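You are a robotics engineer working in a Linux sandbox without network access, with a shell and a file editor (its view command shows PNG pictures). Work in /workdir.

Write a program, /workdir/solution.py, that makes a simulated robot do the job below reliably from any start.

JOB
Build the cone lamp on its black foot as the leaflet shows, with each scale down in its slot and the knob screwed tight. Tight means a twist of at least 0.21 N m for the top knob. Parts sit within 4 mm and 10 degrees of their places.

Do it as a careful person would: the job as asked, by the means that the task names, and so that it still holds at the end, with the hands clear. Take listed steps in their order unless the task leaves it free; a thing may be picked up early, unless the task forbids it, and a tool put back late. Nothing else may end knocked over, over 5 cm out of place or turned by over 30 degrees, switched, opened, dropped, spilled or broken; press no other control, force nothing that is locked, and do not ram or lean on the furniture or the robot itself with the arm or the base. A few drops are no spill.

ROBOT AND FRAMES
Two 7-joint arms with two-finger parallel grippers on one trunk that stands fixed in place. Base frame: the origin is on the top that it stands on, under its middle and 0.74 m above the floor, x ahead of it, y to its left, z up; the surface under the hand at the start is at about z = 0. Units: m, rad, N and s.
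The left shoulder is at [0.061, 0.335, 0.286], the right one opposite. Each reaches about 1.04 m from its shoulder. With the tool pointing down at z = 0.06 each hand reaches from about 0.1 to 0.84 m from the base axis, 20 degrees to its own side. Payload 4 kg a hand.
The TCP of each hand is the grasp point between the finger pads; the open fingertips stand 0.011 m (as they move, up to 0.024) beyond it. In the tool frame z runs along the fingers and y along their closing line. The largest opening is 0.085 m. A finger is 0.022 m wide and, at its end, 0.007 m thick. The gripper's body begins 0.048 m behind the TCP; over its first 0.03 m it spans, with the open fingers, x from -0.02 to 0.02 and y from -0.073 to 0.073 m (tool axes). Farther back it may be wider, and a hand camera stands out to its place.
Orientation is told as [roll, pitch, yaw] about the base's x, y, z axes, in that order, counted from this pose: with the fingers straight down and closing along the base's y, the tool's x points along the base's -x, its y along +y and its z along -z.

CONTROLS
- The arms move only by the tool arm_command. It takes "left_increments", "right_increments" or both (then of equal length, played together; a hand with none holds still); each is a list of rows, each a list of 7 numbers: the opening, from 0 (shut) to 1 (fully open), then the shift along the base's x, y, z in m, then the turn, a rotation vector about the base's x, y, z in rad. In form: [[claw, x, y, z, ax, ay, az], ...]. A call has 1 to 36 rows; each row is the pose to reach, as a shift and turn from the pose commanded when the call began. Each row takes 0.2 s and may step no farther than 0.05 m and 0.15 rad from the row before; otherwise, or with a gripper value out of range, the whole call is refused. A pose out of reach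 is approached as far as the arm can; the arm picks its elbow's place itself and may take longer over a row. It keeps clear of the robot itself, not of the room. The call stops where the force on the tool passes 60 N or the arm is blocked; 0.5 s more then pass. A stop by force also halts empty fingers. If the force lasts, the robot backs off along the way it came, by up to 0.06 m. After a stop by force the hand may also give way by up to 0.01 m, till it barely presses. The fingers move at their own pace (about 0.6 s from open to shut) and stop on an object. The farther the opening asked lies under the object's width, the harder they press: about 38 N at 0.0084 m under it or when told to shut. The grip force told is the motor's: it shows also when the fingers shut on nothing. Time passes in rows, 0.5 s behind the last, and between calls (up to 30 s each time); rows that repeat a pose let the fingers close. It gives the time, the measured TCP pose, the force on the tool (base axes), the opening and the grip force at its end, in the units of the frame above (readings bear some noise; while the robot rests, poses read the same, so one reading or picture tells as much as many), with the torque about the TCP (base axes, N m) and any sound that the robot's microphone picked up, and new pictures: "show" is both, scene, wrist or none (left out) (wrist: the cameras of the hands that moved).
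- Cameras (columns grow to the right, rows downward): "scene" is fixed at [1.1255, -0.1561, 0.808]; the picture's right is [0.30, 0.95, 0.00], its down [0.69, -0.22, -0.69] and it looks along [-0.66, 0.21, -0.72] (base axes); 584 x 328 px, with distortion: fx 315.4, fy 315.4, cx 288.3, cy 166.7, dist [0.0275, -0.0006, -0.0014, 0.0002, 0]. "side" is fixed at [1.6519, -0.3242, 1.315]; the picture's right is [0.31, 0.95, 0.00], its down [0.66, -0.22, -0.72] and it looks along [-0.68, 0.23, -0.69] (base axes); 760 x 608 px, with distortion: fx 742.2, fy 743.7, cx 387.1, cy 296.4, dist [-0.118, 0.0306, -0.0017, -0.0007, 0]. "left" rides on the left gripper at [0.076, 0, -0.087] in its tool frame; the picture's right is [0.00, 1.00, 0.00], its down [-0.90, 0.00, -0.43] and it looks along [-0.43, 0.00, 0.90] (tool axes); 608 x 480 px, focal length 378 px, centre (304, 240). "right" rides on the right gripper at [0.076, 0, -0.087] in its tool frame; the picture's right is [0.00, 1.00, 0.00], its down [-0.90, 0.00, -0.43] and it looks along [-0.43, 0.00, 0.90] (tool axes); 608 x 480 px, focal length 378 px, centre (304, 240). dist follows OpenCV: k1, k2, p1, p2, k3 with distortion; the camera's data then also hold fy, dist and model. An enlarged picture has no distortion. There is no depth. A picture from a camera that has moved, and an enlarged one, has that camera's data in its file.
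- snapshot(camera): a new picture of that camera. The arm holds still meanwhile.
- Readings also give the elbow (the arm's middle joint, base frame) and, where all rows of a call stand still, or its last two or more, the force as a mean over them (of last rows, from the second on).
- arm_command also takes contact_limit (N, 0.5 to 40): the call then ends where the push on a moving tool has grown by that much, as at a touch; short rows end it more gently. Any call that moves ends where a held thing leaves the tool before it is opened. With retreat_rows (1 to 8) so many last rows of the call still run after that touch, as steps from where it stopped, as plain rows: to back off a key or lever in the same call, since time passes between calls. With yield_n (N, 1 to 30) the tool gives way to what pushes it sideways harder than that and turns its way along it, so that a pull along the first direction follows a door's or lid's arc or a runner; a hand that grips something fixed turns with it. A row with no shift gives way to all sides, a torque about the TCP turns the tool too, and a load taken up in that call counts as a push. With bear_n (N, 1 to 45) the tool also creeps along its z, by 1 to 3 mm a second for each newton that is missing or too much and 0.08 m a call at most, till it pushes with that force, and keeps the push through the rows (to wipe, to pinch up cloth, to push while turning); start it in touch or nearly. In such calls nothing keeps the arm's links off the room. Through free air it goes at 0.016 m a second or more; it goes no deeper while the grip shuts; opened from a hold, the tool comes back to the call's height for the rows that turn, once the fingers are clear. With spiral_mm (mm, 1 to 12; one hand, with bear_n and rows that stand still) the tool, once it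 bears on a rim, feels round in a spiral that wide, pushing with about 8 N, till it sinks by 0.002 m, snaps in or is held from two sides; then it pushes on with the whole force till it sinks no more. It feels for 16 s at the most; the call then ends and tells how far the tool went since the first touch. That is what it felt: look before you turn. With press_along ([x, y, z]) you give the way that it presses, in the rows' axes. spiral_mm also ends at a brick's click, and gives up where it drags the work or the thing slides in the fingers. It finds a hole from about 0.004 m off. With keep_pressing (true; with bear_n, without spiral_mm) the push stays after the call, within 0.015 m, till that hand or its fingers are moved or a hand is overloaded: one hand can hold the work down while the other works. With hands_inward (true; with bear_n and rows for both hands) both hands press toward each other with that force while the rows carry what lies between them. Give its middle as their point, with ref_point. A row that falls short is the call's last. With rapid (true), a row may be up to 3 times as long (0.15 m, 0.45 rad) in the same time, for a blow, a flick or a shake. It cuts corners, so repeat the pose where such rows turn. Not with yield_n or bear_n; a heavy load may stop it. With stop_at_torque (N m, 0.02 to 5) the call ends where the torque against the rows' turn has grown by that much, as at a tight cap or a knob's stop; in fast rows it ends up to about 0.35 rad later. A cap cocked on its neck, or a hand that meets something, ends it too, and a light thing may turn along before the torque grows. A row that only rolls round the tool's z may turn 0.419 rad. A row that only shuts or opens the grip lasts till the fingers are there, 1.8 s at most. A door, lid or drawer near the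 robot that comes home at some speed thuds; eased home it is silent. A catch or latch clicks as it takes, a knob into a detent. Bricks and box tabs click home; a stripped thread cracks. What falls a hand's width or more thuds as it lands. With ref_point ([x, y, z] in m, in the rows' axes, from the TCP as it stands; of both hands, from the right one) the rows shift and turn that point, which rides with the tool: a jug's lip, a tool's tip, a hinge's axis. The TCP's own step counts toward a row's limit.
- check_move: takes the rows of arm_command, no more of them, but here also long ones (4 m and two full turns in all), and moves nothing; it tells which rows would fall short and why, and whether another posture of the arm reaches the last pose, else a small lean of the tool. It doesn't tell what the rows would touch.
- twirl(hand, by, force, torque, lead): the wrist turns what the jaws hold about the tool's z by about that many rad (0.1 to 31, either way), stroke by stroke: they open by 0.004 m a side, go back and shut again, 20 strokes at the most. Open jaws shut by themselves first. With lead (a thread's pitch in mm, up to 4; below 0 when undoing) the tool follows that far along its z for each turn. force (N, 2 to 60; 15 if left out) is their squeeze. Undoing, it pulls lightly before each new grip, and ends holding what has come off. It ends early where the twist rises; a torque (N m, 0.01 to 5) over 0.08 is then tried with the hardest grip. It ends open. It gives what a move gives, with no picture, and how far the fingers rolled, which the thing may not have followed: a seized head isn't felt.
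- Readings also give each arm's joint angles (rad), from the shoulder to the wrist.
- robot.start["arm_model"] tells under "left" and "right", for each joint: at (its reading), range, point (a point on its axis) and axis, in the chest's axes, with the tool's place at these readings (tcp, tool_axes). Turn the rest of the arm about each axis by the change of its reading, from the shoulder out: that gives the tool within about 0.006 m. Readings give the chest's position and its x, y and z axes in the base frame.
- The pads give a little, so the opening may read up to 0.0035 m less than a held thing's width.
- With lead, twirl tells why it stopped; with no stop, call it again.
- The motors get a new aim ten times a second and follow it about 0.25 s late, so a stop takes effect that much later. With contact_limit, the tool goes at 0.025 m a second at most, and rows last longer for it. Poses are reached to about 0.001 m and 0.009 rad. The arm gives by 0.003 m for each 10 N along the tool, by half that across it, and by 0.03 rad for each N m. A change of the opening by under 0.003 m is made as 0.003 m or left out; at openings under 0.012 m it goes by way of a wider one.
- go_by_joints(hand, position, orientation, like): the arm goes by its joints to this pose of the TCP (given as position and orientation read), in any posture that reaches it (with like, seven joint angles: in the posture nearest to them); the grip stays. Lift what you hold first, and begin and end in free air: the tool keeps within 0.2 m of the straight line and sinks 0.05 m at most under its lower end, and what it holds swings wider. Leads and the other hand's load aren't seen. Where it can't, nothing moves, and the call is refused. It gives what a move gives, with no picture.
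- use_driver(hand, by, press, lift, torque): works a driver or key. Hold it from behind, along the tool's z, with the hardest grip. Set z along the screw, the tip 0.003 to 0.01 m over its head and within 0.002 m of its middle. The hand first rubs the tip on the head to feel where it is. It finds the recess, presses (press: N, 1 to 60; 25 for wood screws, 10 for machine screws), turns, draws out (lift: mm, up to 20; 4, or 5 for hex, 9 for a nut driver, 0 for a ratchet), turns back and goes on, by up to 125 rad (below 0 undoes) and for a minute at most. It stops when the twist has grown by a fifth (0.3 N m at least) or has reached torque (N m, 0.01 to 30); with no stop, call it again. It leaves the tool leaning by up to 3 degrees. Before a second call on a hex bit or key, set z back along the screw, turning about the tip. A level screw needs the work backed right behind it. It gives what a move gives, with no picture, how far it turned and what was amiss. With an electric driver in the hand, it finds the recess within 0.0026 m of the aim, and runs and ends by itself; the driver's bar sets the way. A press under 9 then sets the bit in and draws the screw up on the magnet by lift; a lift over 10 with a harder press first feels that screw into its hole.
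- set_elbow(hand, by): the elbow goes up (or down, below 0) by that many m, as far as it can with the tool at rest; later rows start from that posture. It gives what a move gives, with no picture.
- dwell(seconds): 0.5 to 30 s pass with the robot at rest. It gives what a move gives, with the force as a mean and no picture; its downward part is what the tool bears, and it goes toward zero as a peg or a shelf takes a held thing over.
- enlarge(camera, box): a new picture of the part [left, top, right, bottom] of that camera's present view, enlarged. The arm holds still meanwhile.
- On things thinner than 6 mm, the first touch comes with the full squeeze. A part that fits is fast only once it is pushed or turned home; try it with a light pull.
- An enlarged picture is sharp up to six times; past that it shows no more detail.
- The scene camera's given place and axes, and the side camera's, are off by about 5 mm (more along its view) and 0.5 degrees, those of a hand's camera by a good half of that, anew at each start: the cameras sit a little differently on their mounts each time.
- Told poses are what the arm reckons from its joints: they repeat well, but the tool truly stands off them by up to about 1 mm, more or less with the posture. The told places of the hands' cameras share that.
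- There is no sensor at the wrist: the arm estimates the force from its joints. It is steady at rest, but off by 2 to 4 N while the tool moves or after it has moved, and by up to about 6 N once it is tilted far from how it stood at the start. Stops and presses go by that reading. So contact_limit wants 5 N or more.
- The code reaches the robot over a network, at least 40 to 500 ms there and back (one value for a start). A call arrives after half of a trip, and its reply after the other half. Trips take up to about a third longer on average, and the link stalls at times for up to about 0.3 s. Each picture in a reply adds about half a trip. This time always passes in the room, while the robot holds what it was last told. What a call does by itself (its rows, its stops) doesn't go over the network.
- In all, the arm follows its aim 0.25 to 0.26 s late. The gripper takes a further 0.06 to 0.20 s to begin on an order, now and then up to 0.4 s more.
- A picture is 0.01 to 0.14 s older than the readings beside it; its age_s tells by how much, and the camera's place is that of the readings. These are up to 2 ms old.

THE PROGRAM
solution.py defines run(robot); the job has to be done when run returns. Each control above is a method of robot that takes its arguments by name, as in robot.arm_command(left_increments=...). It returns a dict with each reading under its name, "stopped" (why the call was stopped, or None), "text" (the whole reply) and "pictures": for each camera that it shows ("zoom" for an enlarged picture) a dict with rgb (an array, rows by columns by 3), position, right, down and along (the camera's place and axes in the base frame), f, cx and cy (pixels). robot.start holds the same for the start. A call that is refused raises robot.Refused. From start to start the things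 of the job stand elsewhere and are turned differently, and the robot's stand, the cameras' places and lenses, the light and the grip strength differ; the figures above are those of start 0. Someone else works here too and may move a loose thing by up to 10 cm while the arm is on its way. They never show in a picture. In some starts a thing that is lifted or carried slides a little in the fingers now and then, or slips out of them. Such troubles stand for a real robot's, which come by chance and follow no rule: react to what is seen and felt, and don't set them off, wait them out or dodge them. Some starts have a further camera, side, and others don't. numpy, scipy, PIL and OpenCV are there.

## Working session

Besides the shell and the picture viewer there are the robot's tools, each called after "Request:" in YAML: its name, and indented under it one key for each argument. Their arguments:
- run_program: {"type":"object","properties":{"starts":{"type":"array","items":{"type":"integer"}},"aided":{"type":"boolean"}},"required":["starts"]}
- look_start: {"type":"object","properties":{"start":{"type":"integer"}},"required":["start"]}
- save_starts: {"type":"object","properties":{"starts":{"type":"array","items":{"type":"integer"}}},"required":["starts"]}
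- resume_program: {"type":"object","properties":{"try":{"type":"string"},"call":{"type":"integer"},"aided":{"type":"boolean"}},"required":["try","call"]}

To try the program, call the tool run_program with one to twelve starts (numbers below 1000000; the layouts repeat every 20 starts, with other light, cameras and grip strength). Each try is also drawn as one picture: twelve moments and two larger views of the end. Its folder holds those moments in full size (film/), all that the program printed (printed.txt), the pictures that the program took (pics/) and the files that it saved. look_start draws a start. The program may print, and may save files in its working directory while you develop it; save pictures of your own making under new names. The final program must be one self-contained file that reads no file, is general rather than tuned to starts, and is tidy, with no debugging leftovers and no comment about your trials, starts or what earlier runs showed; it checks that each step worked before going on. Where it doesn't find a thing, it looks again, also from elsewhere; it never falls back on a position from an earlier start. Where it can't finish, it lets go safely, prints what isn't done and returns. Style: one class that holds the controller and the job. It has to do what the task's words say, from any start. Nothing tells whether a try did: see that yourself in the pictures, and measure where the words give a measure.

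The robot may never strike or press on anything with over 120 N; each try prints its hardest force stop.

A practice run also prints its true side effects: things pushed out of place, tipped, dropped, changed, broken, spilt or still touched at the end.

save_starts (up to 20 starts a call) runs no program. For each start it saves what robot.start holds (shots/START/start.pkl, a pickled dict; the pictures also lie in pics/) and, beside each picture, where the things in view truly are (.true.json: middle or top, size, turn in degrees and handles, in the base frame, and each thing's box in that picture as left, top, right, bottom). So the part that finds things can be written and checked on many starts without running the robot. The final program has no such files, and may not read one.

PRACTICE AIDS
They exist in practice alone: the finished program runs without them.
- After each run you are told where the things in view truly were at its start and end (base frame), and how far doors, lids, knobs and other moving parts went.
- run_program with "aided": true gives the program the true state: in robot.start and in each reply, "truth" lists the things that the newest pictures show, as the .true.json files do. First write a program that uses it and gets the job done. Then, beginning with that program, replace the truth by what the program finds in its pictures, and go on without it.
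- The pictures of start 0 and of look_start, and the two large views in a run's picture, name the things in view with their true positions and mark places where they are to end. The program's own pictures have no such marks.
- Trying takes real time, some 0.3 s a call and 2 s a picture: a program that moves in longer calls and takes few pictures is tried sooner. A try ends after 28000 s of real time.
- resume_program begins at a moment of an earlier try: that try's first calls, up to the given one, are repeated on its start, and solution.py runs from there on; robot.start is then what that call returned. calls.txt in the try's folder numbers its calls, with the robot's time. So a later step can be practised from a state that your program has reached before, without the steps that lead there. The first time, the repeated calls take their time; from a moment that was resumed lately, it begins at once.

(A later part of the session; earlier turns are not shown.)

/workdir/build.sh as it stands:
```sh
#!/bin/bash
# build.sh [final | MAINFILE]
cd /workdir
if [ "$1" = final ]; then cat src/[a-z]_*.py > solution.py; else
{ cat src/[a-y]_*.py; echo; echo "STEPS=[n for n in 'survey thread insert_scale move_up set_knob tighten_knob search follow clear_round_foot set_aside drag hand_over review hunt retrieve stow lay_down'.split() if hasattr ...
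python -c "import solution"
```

```bash
cd /workdir && sed -i 's/b\.tool/b.ends[0]/' inj.py x9.py x10.py && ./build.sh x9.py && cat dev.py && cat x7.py
```

```text
# ======== DEV
import sys, time, traceback, pickle, os
from PIL import Image
np.set_printoptions(precision=1, suppress=True, linewidth=200)
LOG = None
def log(*a):
    print(*a, file=LOG, flush=True)
def six(T): return np.r_[twist(T)[:3] * 1000, twist(T)[3:] / DEG]
def where(T): return f"{(T[:3,3]*1000).round(1)} yaw {heading(T)/DEG:.1f} lean {lean(T)/DEG:.1f}"
def draw(v, shape, T, im, others=()):
    E = visible(v, shape, T, others)
    if len(E) < 1: return
    f = probe(v, E, T, 2); e = misfit(v, E, T, f); ok = (np.abs(e) < 1.2) & (f[2] > .3)
    for u, o in zip(project(v, carry(T, E[:, :3])), ok): cv2.circle(im, (int(u[0]*16), int(u[1]*16)), 14, (0,255,0) if o else (255,0,255), -1, cv2.LINE_AA, 4)
import builtins
def print(*a, **k):
    builtins.print(*a, **k)
    if 'file' not in k and LOG: log('  SAY', *a)
_refine, _locate, _detect = refine, locate, detect
DEPTH = [0]
def _wrap(f, tag):
    def g(shape, *a, **k):
        DEPTH[0] += 1
        try: r = f(shape, *a, **k)
        finally: DEPTH[0] -= 1
        out = r
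        if tag == 'tumbled': r = max(r, key=weight, default=NO_FIT)
        if DEPTH[0] == 0 and LOG and shape is not POST_TIP and not (shape is FOOT_RIM and tag != 'detect'):
            views = a[0] if tag in ('detect', 'tumbled') else a[1]
            d = where(r.T) if tag in ('detect', 'tumbled') else six(inv(a[0]) @ r.T)
            if tag == 'tumbled': d = f"{(r.T[:3,3]*1000).round()} {Rotation.from_matrix(r.T[:3,:3]).as_euler('ZYX',degrees=True).round()} weight {weight(r):.2f}"
            log(f"    {tag} {getattr(shape,'name','held')} v{views[-1].n} {d} share {r.share:.2f} n {r.count}")
            others = a[-1] if isinstance(a[-1], list) else ()
            for v in views:
                if not hasattr(v, 'im'): v.im = (255*(v.rgb/255.)**(1/1.4)).astype(np.uint8)
                if tag != 'locate' or hasattr(shape, 'name'):
                    draw(v, shape, r.T, v.im, others)
                Image.fromarray(v.im).save(f'v{v.n}.jpg', quality=88)
        return out
    return g
refine, locate, detect = _wrap(_refine, 'refine'), _wrap(_locate, 'locate'), _wrap(_detect, 'detect')
tumbled = _wrap(tumbled, 'tumbled')
ALL = [FOOT, SLEEVE, KNOB, LEAFLET, *RINGS, *SCALES, *(r.board for r in RACKS), PEG]
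class Dev(Lamp):
    calls = 0; nv = 0
    def call(self, control, **k):
        r = Lamp.call(self, control, **k); self.calls += 1
        if control == 'arm_command':
            h = self.hands['right_increments' in k]
            print(self.calls, h.name, *r[h.name + '_joint angles'], '|', *r[h.name + '_position'], '|', *posture(h.shoulder, self.tcp(h)).round(2), '|', *r[h.name + '_elbow'], file=JOINTS, flush=True)
        extra = [l for l in r['text'].split('\n') if l.strip() and not l.startswith(('left_', 'right_', 'chest', 't:', 'left joints', 'right joints', 'stopped in row', 'hardest press'))]
        if control not in ('snapshot', 'enlarge') and (r.get('stopped') or extra): log(f"      #{self.calls} {control} {(r.get('stopped') or '').replace('the force on the tool changed by as much as was asked; the commanded pose now lies on the row'+chr(39)+'s line, as far along as the tool got','touch')} {extra}")
        return r
    def save(self):
        class P(pickle.Pickler):
            def persistent_id(s, o): return next((i for i, x in enumerate(ALL) if o is x), None)
        with open(f'state{self.calls}.pkl', 'wb') as f: P(f).dump({k: v for k, v in self.__dict__.items() if k not in ('robot', 'readings', 'cpu')})
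    def restore(self, path):
        class U(pickle.Unpickler):
            def persistent_load(s, i): return ALL[i]
        self.__dict__.update(U(open(path, 'rb')).load())
        for t in self.things: t.__dict__.setdefault('seen', True)
    def look(self, hand, *things, **k):
        v = Lamp.look(self, hand, *things, **k); self.nv += 1; v.n = self.nv
        pickle.dump(dict(rgb=v.rgb, T=v.T, told=v.told, f=v.f, centre=v.centre, fingers=v.fingers, tcp=self.tcp(hand), hand=hand.name, hold=hand.hold if hand.load else None,
                         things=[(t.shape.name, t.T) for t in self.things]), open(f'v{v.n}.pkl', 'wb'))
        return v
    def feel(self, hand, goal, *a, **k):
        r = Lamp.feel(self, hand, goal, *a, **k); T = self.tcp(hand)
        log(f"    feel #{self.calls} {r} off {(T[:3,3]-goal[:3,3])*1000} F {np.array(self.readings[hand.name+'_force'])} M {np.array(self.readings[hand.name+'_wrist_torque'])*10}")
        return r
    def grasp(self, hand, *a):
        r = Lamp.grasp(self, hand, *a)
        log(f"    grip {r} w {self.width(hand)*1000:.1f} f {self.readings[hand.name+'_finger_force']} F {np.array(self.readings[hand.name+'_force'])}")
        return r
    def plan(self, part, *a, **k):
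        p = Lamp.plan(self, part, *a, **k)
        if sys._getframe(1).f_code.co_name not in ('take', 'make_reachable', 'set_aside', 'retrieve'): pass
        elif p.cost < np.inf: log(f"   plan {part.shape.name} at {where(part.T)}: {p.hand.name} cost {p.cost:.1f} tool lean {180-lean(part.T@p.grip)/DEG:.0f} lift {p.lift*1000} posture {posture(p.hand.shoulder, part.T@p.grip)[3:]}")
        else: log(f"   plan {part.shape.name} at {where(part.T)}: none")
        return p
    def proof(self, part, T):
        r = Lamp.proof(self, part, T); log(f'   proof {part.shape.name} {where(T)} kit {carry(inv(self.kit),T[None,:3,3])*1000} {r:.2f}'); return r
    def calibrate(self, hand):
        Lamp.calibrate(self, hand); log(f"  cal {hand.name} mount {twist(hand.mount)*1000} post {where(self.foot.T)}")
def _step(name):
    def g(self, *a, **k):
        log(f"{name} {a[0].shape.name if a and hasattr(a[0],'shape') and hasattr(a[0].shape,'name') else ''} #{self.calls} t={self.readings['t']:.0f} cpu={time.process_time()-self.cpu:.0f}")
        if name in ('thread', 'insert_scale', 'set_knob', 'tighten_knob', 'review', 'clear_round_foot', 'retrieve'): self.save()
        return getattr(Lamp, name)(self, *a, **k)
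    setattr(Dev, name, g)
for _n in STEPS: _step(_n)
def run(robot):
    global LOG, JOINTS
    JOINTS = open('joints.txt', 'w')
    cv2.setNumThreads(1); LOG = open('log.txt', 'w')
    d = Dev(robot); d.cpu = time.process_time()
    try: MAIN(d)
    except Exception: log(traceback.format_exc()); print('EXC', traceback.format_exc().strip().split('\n')[-1])
    log(f"end #{d.calls} t={d.readings['t']:.0f} cpu={time.process_time()-d.cpu:.0f}")
def MAIN(d):
    builtins.print(d.robot.start['text'])
    h=d.hands[1]; h.opening=d.width(h)
    for k in range(2):
        try: d.park(h)
        except RuntimeError as e: builtins.print('ERR',e); builtins.print(d.readings['text'])
```

Request:
resume_program:
  try: "038_start119"
  call: 527

```text
start 119: the program ran to its end; ended at 2714 s after 790 calls; force stops 1, the hardest at 76 N; side effects: none; picture: runs/044_start119/film.png
truly, at the start (base frame, m): light sleeve middle [0.346, -0.073, 0.052], turned -142.0 degrees; large lamp ring middle [0.651, -0.064, 0.029], turned 135.0 degrees; large veneer scale middle [0.743, -0.135, 0.069], turned 135.0 degrees; large veneer scale middle [0.673, -0.206, 0.069], turned 135.0 degrees; large veneer scale middle [0.602, -0.277, 0.069], turned 135.0 degrees; large veneer scale middle [0.791, -0.183, 0.069], turned -45.0 degrees; large veneer scale middle [0.72, -0.253, 0.069], turned -45.0 degrees; large veneer scale middle [0.65, -0.324, 0.069], turned -45.0 degrees; medium lamp ring middle [0.487, -0.177, 0.027], turned 110.0 degrees; medium veneer scale middle [0.28, 0.328, 0.078], turned 135.0 degrees; medium veneer scale middle [0.209, 0.258, 0.078], turned 135.0 degrees; medium veneer scale middle [0.138, 0.187, 0.078], turned 135.0 degrees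; medium veneer scale middle [0.335, 0.273, 0.078], turned -45.0 degrees; medium veneer scale middle [0.265, 0.202, 0.078], turned -45.0 degrees; medium veneer scale middle [0.194, 0.131, 0.078], turned -45.0 degrees; small lamp ring middle [0.553, 0.151, 0.014], turned -74.0 degrees
truly, at the end (base frame, m): light sleeve middle [0.444, 0.024, 0.072], turned -172.0 degrees; large lamp ring middle [0.444, 0.024, 0.134], turned -167.0 degrees; large veneer scale middle [0.506, 0.039, 0.092], turned 13.0 degrees; large veneer scale middle [0.463, 0.085, 0.092], turned 73.0 degrees; large veneer scale middle [0.401, 0.07, 0.092], turned 133.0 degrees; large veneer scale middle [0.426, -0.037, 0.092], turned -107.0 degrees; large veneer scale middle [0.488, -0.022, 0.092], turned -46.0 degrees; medium lamp ring middle [0.444, 0.024, 0.172], turned 13.0 degrees; medium veneer scale middle [0.388, 0.042, 0.141], turned 163.0 degrees; medium veneer scale middle [0.4, -0.016, 0.141], turned -139.0 degrees; medium veneer scale middle [0.487, 0.065, 0.141], turned 44.0 degrees; medium veneer scale middle [0.457, -0.034, 0.141], turned -77.0 degrees; medium veneer scale middle [0.501, 0.006, 0.141], turned -17.0 degrees; medium veneer scale middle [0.431, 0.082, 0.141], turned 103.0 degrees; small lamp ring middle [0.444, 0.024, 0.194], turned 13.0 degrees; small veneer scale middle [0.414, 0.057, 0.186], turned 133.0 degrees
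giveup the knob could not be taken
```

```bash
cd /workdir && grep -E '^(ROUND|DROP|RECOV|GIVE|   drags|   proof|  SAY|hand_over|lay_down|end|Trace|search|   plan)|go_by|touch|force' runs/044_start119/log.txt | cut -c1-220
```

```text
search small scale #547 t=1029 cpu=0
   proof small scale [458.9 -22.9 204.6] yaw 13.9 lean 10.6 kit [[ 10.9 -21.8 204.6]] 0.63
ROUND knob 0
   plan knob at [442.6 231.4   8.6] yaw 18.8 lean 1.5: left cost 2.2 tool lean 20 lift [69.3 28.7 12. ] posture [-0.2  1.  -0.3]
DROP knob [368.3  50.5 250.1] yaw 14.1 lean 0.3 kit [[-105.1  -33.8  250.1]]
  SAY Trying again: the knob slipped out of the fingers.
search knob #623 t=1195 cpu=20
   proof knob [367.7  51.3   4.3] yaw 14.3 lean 0.0 kit [[-106.1  -33.7    4.3]] 0.87
   plan knob at [367.7  51.3   4.3] yaw 14.3 lean 0.0: left cost 68.5 tool lean 70 lift [46.4 58.9 12. ] posture [-0.9  1.4  2.8]
   plan knob at [367.7  51.3   4.3] yaw 14.3 lean 0.0: left cost 68.7 tool lean 70 lift [46.4 58.9 12. ] posture [-0.9  1.4  2.8]
   drags knob kit [[-106.1  -33.7    4.3]] cost 24.7 left hooked False way [ -0.1 -60.    0. ] lean 62
search knob #658 t=1287 cpu=26
   proof knob [290.   12.6  36.3] yaw 4.9 lean 177.8 kit [[-133.8 -115.9   36.3]] 0.21
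   proof knob [280.2   0.    4.5] yaw 157.4 lean 41.1 kit [[-131.8 -131.7    4.5]] 0.72
   plan knob at [280.2   0.    4.5] yaw 157.4 lean 41.1: right cost 61.8 tool lean 19 lift [  2.5 -16.6  57.6] posture [ 1.1  0.3 -1.3]
   plan knob at [280.2   0.    4.5] yaw 157.4 lean 41.1: left cost 61.6 tool lean 19 lift [  2.5 -16.6  57.6] posture [ 0.1  1.  -2.2]
   drags knob kit [[-131.8 -131.7    4.5]] cost 19.1 right hooked False way [15.6 57.9  0. ] lean 0
      #741 arm_command stopped in row 11 (right hand): touch []
search knob #742 t=1518 cpu=49
   proof knob [292.4  10.3  36.6] yaw -6.6 lean 177.0 kit [[-130.5 -115.9   36.6]] 0.21
   proof knob [280.9  -0.6   4.4] yaw 123.9 lean 40.5 kit [[-131.  -131.7    4.4]] 0.77
   plan knob at [280.9  -0.6   4.4] yaw 123.9 lean 40.5: left cost 5.5 tool lean 21 lift [  1.8 -18.2  57.2] posture [ 0.2  1.  -2.1]
RECOVERED
ROUND knob 1
   plan knob at [649.8   1.    9.6] yaw -44.7 lean 0.2: left cost 0.1 tool lean 0 lift [ 0.  0. 45.] posture [ 0.   1.2 -1.8]
DROP knob [533.   45.4 250.6] yaw -104.5 lean 2.7 kit [[ 15.2  78.9 250.6]]
  SAY Trying again: the knob slipped out of the fingers.
search knob #842 t=1764 cpu=70
   proof knob [664.4  94.4   9.2] yaw -176.9 lean 68.1 kit [[ 73.6 206.4   9.2]] 0.52
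   plan knob at [664.4  94.4   9.2] yaw -176.9 lean 68.1: right cost 1.8 tool lean 30 lift [ 0.  0. 45.] posture [-0.7  0.7  1. ]
RECOVERED
ROUND knob 2
   plan knob at [ 551.5 -197.1    9.4] yaw -104.6 lean 0.1: right cost 0.0 tool lean 0 lift [ 0.  0. 45.] posture [0.  0.8 0.7]
DROP knob [ 431.4 -387.3  343.4] yaw -69.0 lean 0.3 kit [[ 248.8 -299.2  343.4]]
  SAY Trying again: the knob slipped out of the fingers.
search knob #900 t=1886 cpu=74
   proof knob [ 514.7 -648.1   30.9] yaw 9.9 lean 178.7 kit [[ 491.9 -425.1   30.9]] 0.57
   plan knob at [ 514.7 -648.1   30.9] yaw 9.9 lean 178.7: right cost 1236.8 tool lean 109 lift [ 0.  0. 45.] posture [-1.7  1.9  0. ]
   plan knob at [ 514.7 -648.1   30.9] yaw 9.9 lean 178.7: right cost 1300.5 tool lean 109 lift [ 0.  0. 45.] posture [-1.9  2.   0.2]
hand_over knob #921 t=1931 cpu=75
lay_down  #946 t=1987 cpu=77
      #953 arm_command stopped in row 9 (left hand): the force on the tool passed its limit at 76 N (the readings are from after the stop); the commanded pose is now the measured one ['stops so far: 1, the hardest at 76 
  SAY Trying again: the left hand was stopped on its way.
lay_down  #953 t=2004 cpu=77
lay_down  #954 t=2006 cpu=77
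   plan knob at [ 580.1 -169.7  140.7] yaw 152.6 lean 75.7: left cost 0.4 tool lean 76 lift [ 0.  0. 45.] posture [-1.6  1.2 -0.4]
search knob #964 t=2028 cpu=78
   proof knob [ 542.3 -130.5   17.6] yaw -68.1 lean 74.4 kit [[145.9 -39.1  17.6]] 0.57
lay_down  #1014 t=2149 cpu=91
      #1016 arm_command stopped in row 10 (right hand): touch ['stops so far: 1, the hardest at 76 N']
RECOVERED
ROUND knob 3
   plan knob at [ 564.9 -183.    17.4] yaw -67.2 lean 71.1: right cost 3.1 tool lean 21 lift [ 0.  0. 45.] posture [0.5 0.8 2.7]
DROP knob [ 450.1 -136.9  272.1] yaw 44.6 lean 93.4 kit [[  85.2 -108.7  272.1]]
  SAY Trying again: the knob slipped out of the fingers.
search knob #1031 t=2182 cpu=92
      #1059 go_by_joints  ['stops so far: 1, the hardest at 76 N']
   proof knob [593.2 -90.1  17.5] yaw 103.1 lean 70.7 kit [[153.5  25.5  17.5]] 0.65
   plan knob at [593.2 -90.1  17.5] yaw 103.1 lean 70.7: right cost 1.7 tool lean 31 lift [ 0.  0. 45.] posture [ 0.6  1.1 -2.3]
      #1079 arm_command stopped in row 12 (right hand): touch ['stops so far: 1, the hardest at 76 N']
      #1085 arm_command stopped in row 12 (right hand): touch ['stops so far: 1, the hardest at 76 N']
      #1091 arm_command stopped in row 12 (right hand): touch ['stops so far: 1, the hardest at 76 N']
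      #1097 arm_command stopped in row 12 (right hand): touch ['stops so far: 1, the hardest at 76 N']
      #1103 arm_command stopped in row 12 (right hand): touch ['stops so far: 1, the hardest at 76 N']
      #1109 arm_command stopped in row 12 (right hand): touch ['stops so far: 1, the hardest at 76 N']
  SAY Trying again: the knob could not be taken.
   plan knob at [593.  -89.8  17.4] yaw 116.8 lean 71.3: right cost 1.8 tool lean 32 lift [ 0.  0. 45.] posture [ 0.7  1.  -2.4]
      #1115 arm_command stopped in row 12 (right hand): touch ['stops so far: 1, the hardest at 76 N']
      #1121 arm_command stopped in row 11 (right hand): touch ['stops so far: 1, the hardest at 76 N']
      #1127 arm_command stopped in row 12 (right hand): touch ['stops so far: 1, the hardest at 76 N']
      #1133 arm_command stopped in row 12 (right hand): touch ['stops so far: 1, the hardest at 76 N']
      #1139 arm_command stopped in row 12 (right hand): touch ['stops so far: 1, the hardest at 76 N']
      #1145 arm_command stopped in row 12 (right hand): touch ['stops so far: 1, the hardest at 76 N']
  SAY Trying again: the knob could not be taken.
   plan knob at [593.2 -89.9  17.4] yaw 116.9 lean 71.3: right cost 1.8 tool lean 32 lift [ 0.  0. 45.] posture [ 0.7  1.  -2.4]
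      #1151 arm_command stopped in row 12 (right hand): touch ['stops so far: 1, the hardest at 76 N']
      #1157 arm_command stopped in row 12 (right hand): touch ['stops so far: 1, the hardest at 76 N']
      #1163 arm_command stopped in row 12 (right hand): touch ['stops so far: 1, the hardest at 76 N']
      #1169 arm_command stopped in row 12 (right hand): touch ['stops so far: 1, the hardest at 76 N']
      #1175 arm_command stopped in row 12 (right hand): touch ['stops so far: 1, the hardest at 76 N']
      #1181 arm_command stopped in row 11 (right hand): touch ['stops so far: 1, the hardest at 76 N']
  SAY Trying again: the knob could not be taken.
   plan knob at [592.8 -90.3  17.4] yaw 110.8 lean 71.3: right cost 1.7 tool lean 32 lift [ 0.  0. 45.] posture [ 0.6  1.  -2.3]
      #1187 arm_command stopped in row 12 (right hand): touch ['stops so far: 1, the hardest at 76 N']
      #1193 arm_command stopped in row 12 (right hand): touch ['stops so far: 1, the hardest at 76 N']
      #1199 arm_command stopped in row 11 (right hand): touch ['stops so far: 1, the hardest at 76 N']
      #1205 arm_command stopped in row 12 (right hand): touch ['stops so far: 1, the hardest at 76 N']
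      #1211 arm_command stopped in row 12 (right hand): touch ['stops so far: 1, the hardest at 76 N']
      #1217 arm_command stopped in row 12 (right hand): touch ['stops so far: 1, the hardest at 76 N']
  SAY Trying again: the knob could not be taken.
   plan knob at [593.1 -90.3  17.4] yaw 117.5 lean 71.3: right cost 1.8 tool lean 32 lift [ 0.  0. 45.] posture [ 0.7  1.  -2.4]
      #1223 arm_command stopped in row 12 (right hand): touch ['stops so far: 1, the hardest at 76 N']
      #1229 arm_command stopped in row 12 (right hand): touch ['stops so far: 1, the hardest at 76 N']
      #1235 arm_command stopped in row 12 (right hand): touch ['stops so far: 1, the hardest at 76 N']
      #1241 arm_command stopped in row 12 (right hand): touch ['stops so far: 1, the hardest at 76 N']
      #1247 arm_command stopped in row 12 (right hand): touch ['stops so far: 1, the hardest at 76 N']
      #1253 arm_command stopped in row 12 (right hand): touch ['stops so far: 1, the hardest at 76 N']
  SAY Trying again: the knob could not be taken.
   plan knob at [593.1 -90.2  17.5] yaw 116.3 lean 71.4: right cost 1.7 tool lean 32 lift [ 0.  0. 45.] posture [ 0.7  1.  -2.4]
      #1259 arm_command stopped in row 12 (right hand): touch ['stops so far: 1, the hardest at 76 N']
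      #1265 arm_command stopped in row 11 (right hand): touch ['stops so far: 1, the hardest at 76 N']
      #1271 arm_command stopped in row 12 (right hand): touch ['stops so far: 1, the hardest at 76 N']
      #1277 arm_command stopped in row 12 (right hand): touch ['stops so far: 1, the hardest at 76 N']
      #1283 arm_command stopped in row 12 (right hand): touch ['stops so far: 1, the hardest at 76 N']
      #1289 arm_command stopped in row 12 (right hand): touch ['stops so far: 1, the hardest at 76 N']
  SAY Trying again: the knob could not be taken.
   plan knob at [593.2 -90.3  17.3] yaw 115.8 lean 71.3: right cost 1.7 tool lean 32 lift [ 0.  0. 45.] posture [ 0.7  1.  -2.4]
      #1295 arm_command stopped in row 12 (right hand): touch ['stops so far: 1, the hardest at 76 N']
      #1301 arm_command stopped in row 12 (right hand): touch ['stops so far: 1, the hardest at 76 N']
      #1307 arm_command stopped in row 12 (right hand): touch ['stops so far: 1, the hardest at 76 N']
      #1313 arm_command stopped in row 12 (right hand): touch ['stops so far: 1, the hardest at 76 N']
      #1319 arm_command stopped in row 12 (right hand): touch ['stops so far: 1, the hardest at 76 N']
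      #1325 arm_command stopped in row 12 (right hand): touch ['stops so far: 1, the hardest at 76 N']
GIVEUP the knob could not be taken
end #1330 t=2714 cpu=128
```

```bash
cd /workdir && awk '/^ROUND knob 2/,/#1091/' runs/044_start119/log.txt | cut -c1-230
```

```text
ROUND knob 2
   plan knob at [ 551.5 -197.1    9.4] yaw -104.6 lean 0.1: right cost 0.0 tool lean 0 lift [ 0.  0. 45.] posture [0.  0.8 0.7]
    locate knob v140 [ 0.4  0.5  0.6 -0.4  0.   0.3] share 0.75 n 121
    feel #891 True off [-0.2  0.2  0.2] F [ 0.4 -0.4  1.9] M [ 1.2 -1.4 -0.5]
    grip True w 32.0 f 25.4 F [ 0.6 -0.4  1.8]
    feel #893 True off [ 0.1  0.3 -0.1] F [ 1.3  0.4 -0.4] M [ 0.8 -0.1 -2.2]
    locate small ring v141 [ 2.8 -3.3  0.   0.   0.  -0. ] share 0.13 n 93
follow foot #897 t=1878 cpu=74
DROP knob [ 431.4 -387.3  343.4] yaw -69.0 lean 0.3 kit [[ 248.8 -299.2  343.4]]
      #900 arm_command  ['heard: thud, thud']
  SAY Trying again: the knob slipped out of the fingers.
search knob #900 t=1886 cpu=74
    detect knob v142 [ 514.7 -648.1   30.9] yaw 9.9 lean 178.7 share 0.79 n 158
    locate knob v143 [-0.6 -3.1 -2.5 -1.5  0.5  0.2] share 0.68 n 151
    locate knob v144 [-0.3 -3.5 -1.9 -1.8 -0.2  0.2] share 0.52 n 151
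    locate knob v145 [-1.3 -3.6 -1.6 -1.9  0.7 -0. ] share 0.56 n 151
    locate knob v146 [-0.7 -2.7 -3.1 -1.6 -0.3  0.3] share 0.60 n 151
   proof knob [ 514.7 -648.1   30.9] yaw 9.9 lean 178.7 kit [[ 491.9 -425.1   30.9]] 0.57
   plan knob at [ 514.7 -648.1   30.9] yaw 9.9 lean 178.7: right cost 1236.8 tool lean 109 lift [ 0.  0. 45.] posture [-1.7  1.9  0. ]
set_aside knob #921 t=1931 cpu=75
   plan knob at [ 514.7 -648.1   30.9] yaw 9.9 lean 178.7: right cost 1300.5 tool lean 109 lift [ 0.  0. 45.] posture [-1.9  2.   0.2]
hand_over knob #921 t=1931 cpu=75
    locate knob v147 [-0.7 -3.2 -3.9 -2.   0.8  0.3] share 0.49 n 150
    feel #927 True off [-0.2 -0.1  0.2] F [ 2.1 -1.3  1.3] M [2.4 1.9 0.3]
    grip True w 17.6 f 25.6 F [ 2.2 -1.2  1.6]
    feel #929 True off [0.4 0.1 0.1] F [ 1.1 -0.2 -0.4] M [ 0.8 -0.7 -3.1]
    refine held v148 [-0.3  0.   0.1  0.4  0.2 -0. ] share 0.48 n 120
    locate held v148 [-1.  -0.   1.5  0.3  0.9 -0.1] share 0.51 n 125
    locate knob v149 [ 0.6  0.2  1.5  1.1 -0.9  0.5] share 0.95 n 116
    locate knob v150 [-0.  -0.1 -0.4 -0.4  0.1  0. ] share 0.88 n 123
    feel #943 True off [ 0.1  0.4 -0.1] F [ 3.8 -5.1 -2. ] M [ 3.1  3.9 -6.5]
    grip True w 31.2 f 25.8 F [ 3.7 -4.8 -1.8]
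lay_down  #946 t=1987 cpu=77
      #953 arm_command stopped in row 9 (left hand): the force on the tool passed its limit at 76 N (the readings are from after the stop); the commanded pose is now the measured one ['stops so far: 1, the hardest at 76 N']
  SAY Trying again: the left hand was stopped on its way.
stow  #953 t=2004 cpu=77
lay_down  #953 t=2004 cpu=77
      #954 arm_command  ['stops so far: 1, the hardest at 76 N']
lay_down  #954 t=2006 cpu=77
      #955 arm_command  ['stops so far: 1, the hardest at 76 N']
      #956 arm_command  ['stops so far: 1, the hardest at 76 N']
    feel #956 True off [ 0.2 -0.3  0.3] F [ 3.2 -2.7 -1.5] M [ 3.3  5.6 -4.7]
      #957 arm_command  ['stops so far: 1, the hardest at 76 N']
    feel #957 True off [ 0.2 -0.3  0.3] F [ 3.2 -2.6 -1.5] M [ 3.4  5.7 -4.5]
      #958 arm_command  ['stops so far: 1, the hardest at 76 N']
      #959 arm_command  ['stops so far: 1, the hardest at 76 N']
    feel #959 True off [-0.   0.1  0.4] F [ 1.5 -4.6 -0.9] M [ 4.3  5.1 -2.5]
      #960 arm_command  ['stops so far: 1, the hardest at 76 N']
   plan knob at [ 580.1 -169.7  140.7] yaw 152.6 lean 75.7: left cost 0.4 tool lean 76 lift [ 0.  0. 45.] posture [-1.6  1.2 -0.4]
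      #961 arm_command  ['stops so far: 1, the hardest at 76 N']
      #962 arm_command  ['stops so far: 1, the hardest at 76 N']
      #963 arm_command  ['stops so far: 1, the hardest at 76 N']
    locate knob v151 [ 5.1 -3.2  3.5  0.1  1.8  6.4] share 0.12 n 112
search knob #964 t=2028 cpu=78
      #965 arm_command  ['stops so far: 1, the hardest at 76 N']
      #966 arm_command  ['stops so far: 1, the hardest at 76 N']
      #967 arm_command  ['stops so far: 1, the hardest at 76 N']
      #968 arm_command  ['stops so far: 1, the hardest at 76 N']
      #969 arm_command  ['stops so far: 1, the hardest at 76 N']
    detect knob v152 [ 495.7 -140.6   22.3] yaw 6.3 lean 59.2 share 0.56 n 140
      #971 arm_command  ['stops so far: 1, the hardest at 76 N']
      #972 arm_command  ['stops so far: 1, the hardest at 76 N']
      #973 arm_command  ['stops so far: 1, the hardest at 76 N']
      #975 arm_command  ['stops so far: 1, the hardest at 76 N']
      #976 arm_command  ['stops so far: 1, the hardest at 76 N']
      #977 arm_command  ['stops so far: 1, the hardest at 76 N']
      #978 arm_command  ['stops so far: 1, the hardest at 76 N']
      #980 arm_command  ['stops so far: 1, the hardest at 76 N']
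      #981 arm_command  ['stops so far: 1, the hardest at 76 N']
      #983 arm_command  ['stops so far: 1, the hardest at 76 N']
      #984 arm_command  ['stops so far: 1, the hardest at 76 N']
      #985 arm_command  ['stops so far: 1, the hardest at 76 N']
    tumbled knob v156 [ 542. -131.   18.] [-68. -25.  73.] weight 0.47 share 0.57 n 691
    detect knob v156 [ 542.3 -130.5   17.6] yaw 172.3 lean 74.0 share 0.56 n 691
      #987 arm_command  ['stops so far: 1, the hardest at 76 N']
      #988 arm_command  ['stops so far: 1, the hardest at 76 N']
      #990 arm_command  ['stops so far: 1, the hardest at 76 N']
      #991 arm_command  ['stops so far: 1, the hardest at 76 N']
      #992 arm_command  ['stops so far: 1, the hardest at 76 N']
      #993 arm_command  ['stops so far: 1, the hardest at 76 N']
      #995 arm_command  ['stops so far: 1, the hardest at 76 N']
      #996 arm_command  ['stops so far: 1, the hardest at 76 N']
      #998 arm_command  ['stops so far: 1, the hardest at 76 N']
      #999 arm_command  ['stops so far: 1, the hardest at 76 N']
      #1000 arm_command  ['stops so far: 1, the hardest at 76 N']
      #1001 arm_command  ['stops so far: 1, the hardest at 76 N']
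    locate knob v157 [-0. -0.  0.  0. -0.  0.] share 0.00 n 0
    locate knob v158 [-0.7 -0.8  0.2 -2.8  2.  -1.9] share 0.69 n 140
    locate knob v159 [-1.5 -1.2  0.1 -2.2  1.1 -0.4] share 0.63 n 115
    locate knob v160 [ 0.1 -2.5  0.1 -1.7  1.6 -0.9] share 0.52 n 166
   proof knob [ 542.3 -130.5   17.6] yaw -68.1 lean 74.4 kit [[145.9 -39.1  17.6]] 0.57
      #1003 arm_command  ['stops so far: 1, the hardest at 76 N']
      #1004 arm_command  ['stops so far: 1, the hardest at 76 N']
      #1005 arm_command  ['stops so far: 1, the hardest at 76 N']
      #1006 arm_command  ['stops so far: 1, the hardest at 76 N']
      #1007 arm_command  ['stops so far: 1, the hardest at 76 N']
      #1008 arm_command  ['stops so far: 1, the hardest at 76 N']
    locate knob v161 [-0.3 -0.1  0.2 -2.8  1.8 -2.7] share 0.76 n 135
      #1010 arm_command  ['stops so far: 1, the hardest at 76 N']
      #1011 arm_command  ['stops so far: 1, the hardest at 76 N']
    feel #1011 True off [-0.4 -0.1 -0.2] F [ 1.  -0.4  0.6] M [-0.1 -1.5 -0.8]
      #1012 arm_command  ['stops so far: 1, the hardest at 76 N']
    grip True w 31.2 f 24.8 F [ 1.3 -0.2  0.7]
      #1013 arm_command  ['stops so far: 1, the hardest at 76 N']
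    feel #1013 True off [-0.2  0.7  0. ] F [ 1.4 -0.7 -0.8] M [ 1.1 -0.7 -2.3]
      #1014 arm_command  ['stops so far: 1, the hardest at 76 N']
lay_down  #1014 t=2149 cpu=91
      #1015 arm_command  ['stops so far: 1, the hardest at 76 N']
      #1016 arm_command stopped in row 10 (right hand): touch ['stops so far: 1, the hardest at 76 N']
    feel #1016 False off [-0.5  0.2 29.7] F [ 1.5 -0.8  1.6] M [0.6 1.4 0. ]
      #1017 arm_command  ['stops so far: 1, the hardest at 76 N']
    feel #1017 True off [-0.5  0.2  0. ] F [ 1.6 -0.5  1.4] M [0.6 1.6 0. ]
      #1018 arm_command  ['stops so far: 1, the hardest at 76 N']
      #1019 arm_command  ['stops so far: 1, the hardest at 76 N']
    feel #1019 True off [ 0.2 -0.   0.2] F [ 1.7 -1.7 -0.4] M [ 2.6  0.6 -2. ]
      #1020 arm_command  ['stops so far: 1, the hardest at 76 N']
RECOVERED
ROUND knob 3
   plan knob at [ 564.9 -183.    17.4] yaw -67.2 lean 71.1: right cost 3.1 tool lean 21 lift [ 0.  0. 45.] posture [0.5 0.8 2.7]
      #1021 arm_command  ['stops so far: 1, the hardest at 76 N']
    locate knob v162 [ 0.1 -0.  -0.2  0.  -0.1  0.1] share 0.76 n 134
      #1023 arm_command  ['stops so far: 1, the hardest at 76 N']
      #1024 arm_command  ['stops so far: 1, the hardest at 76 N']
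    feel #1024 True off [-0.1  0.5 -0.1] F [ 1.9 -0.6  1.8] M [ 0.3  0.3 -0.1]
      #1025 arm_command  ['stops so far: 1, the hardest at 76 N']
    grip True w 31.2 f 25.4 F [ 1.8 -0.6  2. ]
      #1026 arm_command  ['stops so far: 1, the hardest at 76 N']
    feel #1026 True off [ 0.2 -0.4 -0.5] F [0.6 0.  0.3] M [-0.3 -0.7 -1.4]
      #1027 arm_command  ['stops so far: 1, the hardest at 76 N']
      #1028 arm_command  ['stops so far: 1, the hardest at 76 N']
      #1029 arm_command  ['stops so far: 1, the hardest at 76 N']
      #1030 arm_command  ['stops so far: 1, the hardest at 76 N']
DROP knob [ 450.1 -136.9  272.1] yaw 44.6 lean 93.4 kit [[  85.2 -108.7  272.1]]
      #1031 arm_command  ['heard: thud, thud', 'stops so far: 1, the hardest at 76 N']
  SAY Trying again: the knob slipped out of the fingers.
search knob #1031 t=2182 cpu=92
      #1032 arm_command  ['stops so far: 1, the hardest at 76 N']
      #1033 arm_command  ['stops so far: 1, the hardest at 76 N']
    detect knob v163 [491.  128.2   7.4] yaw 28.5 lean 67.2 share 0.57 n 97
      #1035 arm_command  ['stops so far: 1, the hardest at 76 N']
      #1036 arm_command  ['stops so far: 1, the hardest at 76 N']
      #1038 arm_command  ['stops so far: 1, the hardest at 76 N']
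      #1039 arm_command  ['stops so far: 1, the hardest at 76 N']
      #1040 arm_command  ['stops so far: 1, the hardest at 76 N']
      #1041 arm_command  ['stops so far: 1, the hardest at 76 N']
      #1042 arm_command  ['stops so far: 1, the hardest at 76 N']
      #1044 arm_command  ['stops so far: 1, the hardest at 76 N']
      #1045 arm_command  ['stops so far: 1, the hardest at 76 N']
      #1047 arm_command  ['stops so far: 1, the hardest at 76 N']
      #1048 arm_command  ['stops so far: 1, the hardest at 76 N']
      #1049 arm_command  ['stops so far: 1, the hardest at 76 N']
      #1050 arm_command  ['stops so far: 1, the hardest at 76 N']
    tumbled knob v167 [593. -90.  17.] [103. -70.   8.] weight 0.50 share 0.62 n 602
    detect knob v167 [593.2 -90.3  17.4] yaw -64.6 lean 70.3 share 0.62 n 596
      #1052 arm_command  ['stops so far: 1, the hardest at 76 N']
      #1053 arm_command  ['stops so far: 1, the hardest at 76 N']
      #1054 arm_command  ['stops so far: 1, the hardest at 76 N']
      #1055 arm_command  ['stops so far: 1, the hardest at 76 N']
      #1056 arm_command  ['stops so far: 1, the hardest at 76 N']
      #1058 arm_command  ['stops so far: 1, the hardest at 76 N']
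      #1059 go_by_joints  ['stops so far: 1, the hardest at 76 N']
      #1060 arm_command  ['stops so far: 1, the hardest at 76 N']
      #1061 arm_command  ['stops so far: 1, the hardest at 76 N']
      #1062 arm_command  ['stops so far: 1, the hardest at 76 N']
      #1064 arm_command  ['stops so far: 1, the hardest at 76 N']
      #1065 arm_command  ['stops so far: 1, the hardest at 76 N']
      #1067 arm_command  ['stops so far: 1, the hardest at 76 N']
      #1068 arm_command  ['stops so far: 1, the hardest at 76 N']
      #1069 arm_command  ['stops so far: 1, the hardest at 76 N']
      #1070 arm_command  ['stops so far: 1, the hardest at 76 N']
    locate knob v168 [ 1.2  0.5 -0.4  0.8 -1.1  0.6] share 0.56 n 153
    locate knob v169 [-0.4 -0.  -0.8  0.5 -0.4  1.9] share 0.77 n 142
    locate knob v170 [ 0.2  0.6  0.1  0.8 -0.2  1.6] share 0.88 n 135
    locate knob v171 [-0.3 -0.2  0.5  0.3 -1.4  0.6] share 0.55 n 168
   proof knob [593.2 -90.1  17.5] yaw 103.1 lean 70.7 kit [[153.5  25.5  17.5]] 0.65
   plan knob at [593.2 -90.1  17.5] yaw 103.1 lean 70.7: right cost 1.7 tool lean 31 lift [ 0.  0. 45.] posture [ 0.6  1.1 -2.3]
      #1072 arm_command  ['stops so far: 1, the hardest at 76 N']
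      #1073 arm_command  ['stops so far: 1, the hardest at 76 N']
      #1074 arm_command  ['stops so far: 1, the hardest at 76 N']
      #1075 arm_command  ['stops so far: 1, the hardest at 76 N']
      #1076 arm_command  ['stops so far: 1, the hardest at 76 N']
    locate knob v172 [ 0.1  0.1 -0.3  0.6 -0.7  3. ] share 0.73 n 124
      #1078 arm_command  ['stops so far: 1, the hardest at 76 N']
      #1079 arm_command stopped in row 12 (right hand): touch ['stops so far: 1, the hardest at 76 N']
    feel #1079 False off [-0.1  0.8  8.7] F [0.9 0.  2.3] M [-1.3  0.  -1.7]
      #1080 arm_command  ['stops so far: 1, the hardest at 76 N']
      #1081 arm_command  ['stops so far: 1, the hardest at 76 N']
    grip False w 43.2 f 0.0 F [ 2.5 -0.4 -0.2]
      #1082 arm_command  ['stops so far: 1, the hardest at 76 N']
    locate knob v173 [-0.2  0.1  0.2  0.1  0.   1.3] share 0.77 n 123
      #1084 arm_command  ['stops so far: 1, the hardest at 76 N']
      #1085 arm_command stopped in row 12 (right hand): touch ['stops so far: 1, the hardest at 76 N']
    feel #1085 False off [-0.9  1.7  7.5] F [-0.6  0.1  0.8] M [ 1.  -1.5 -2.7]
      #1086 arm_command  ['stops so far: 1, the hardest at 76 N']
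      #1087 arm_command  ['stops so far: 1, the hardest at 76 N']
    grip False w 43.2 f 0.0 F [ 1.8 -0.6 -0.5]
      #1088 arm_command  ['stops so far: 1, the hardest at 76 N']
    locate knob v174 [ 0.2 -0.2 -0.1 -0.   0.  -0.1] share 0.77 n 123
      #1090 arm_command  ['stops so far: 1, the hardest at 76 N']
      #1091 arm_command stopped in row 12 (right hand): touch ['stops so far: 1, the hardest at 76 N']
```

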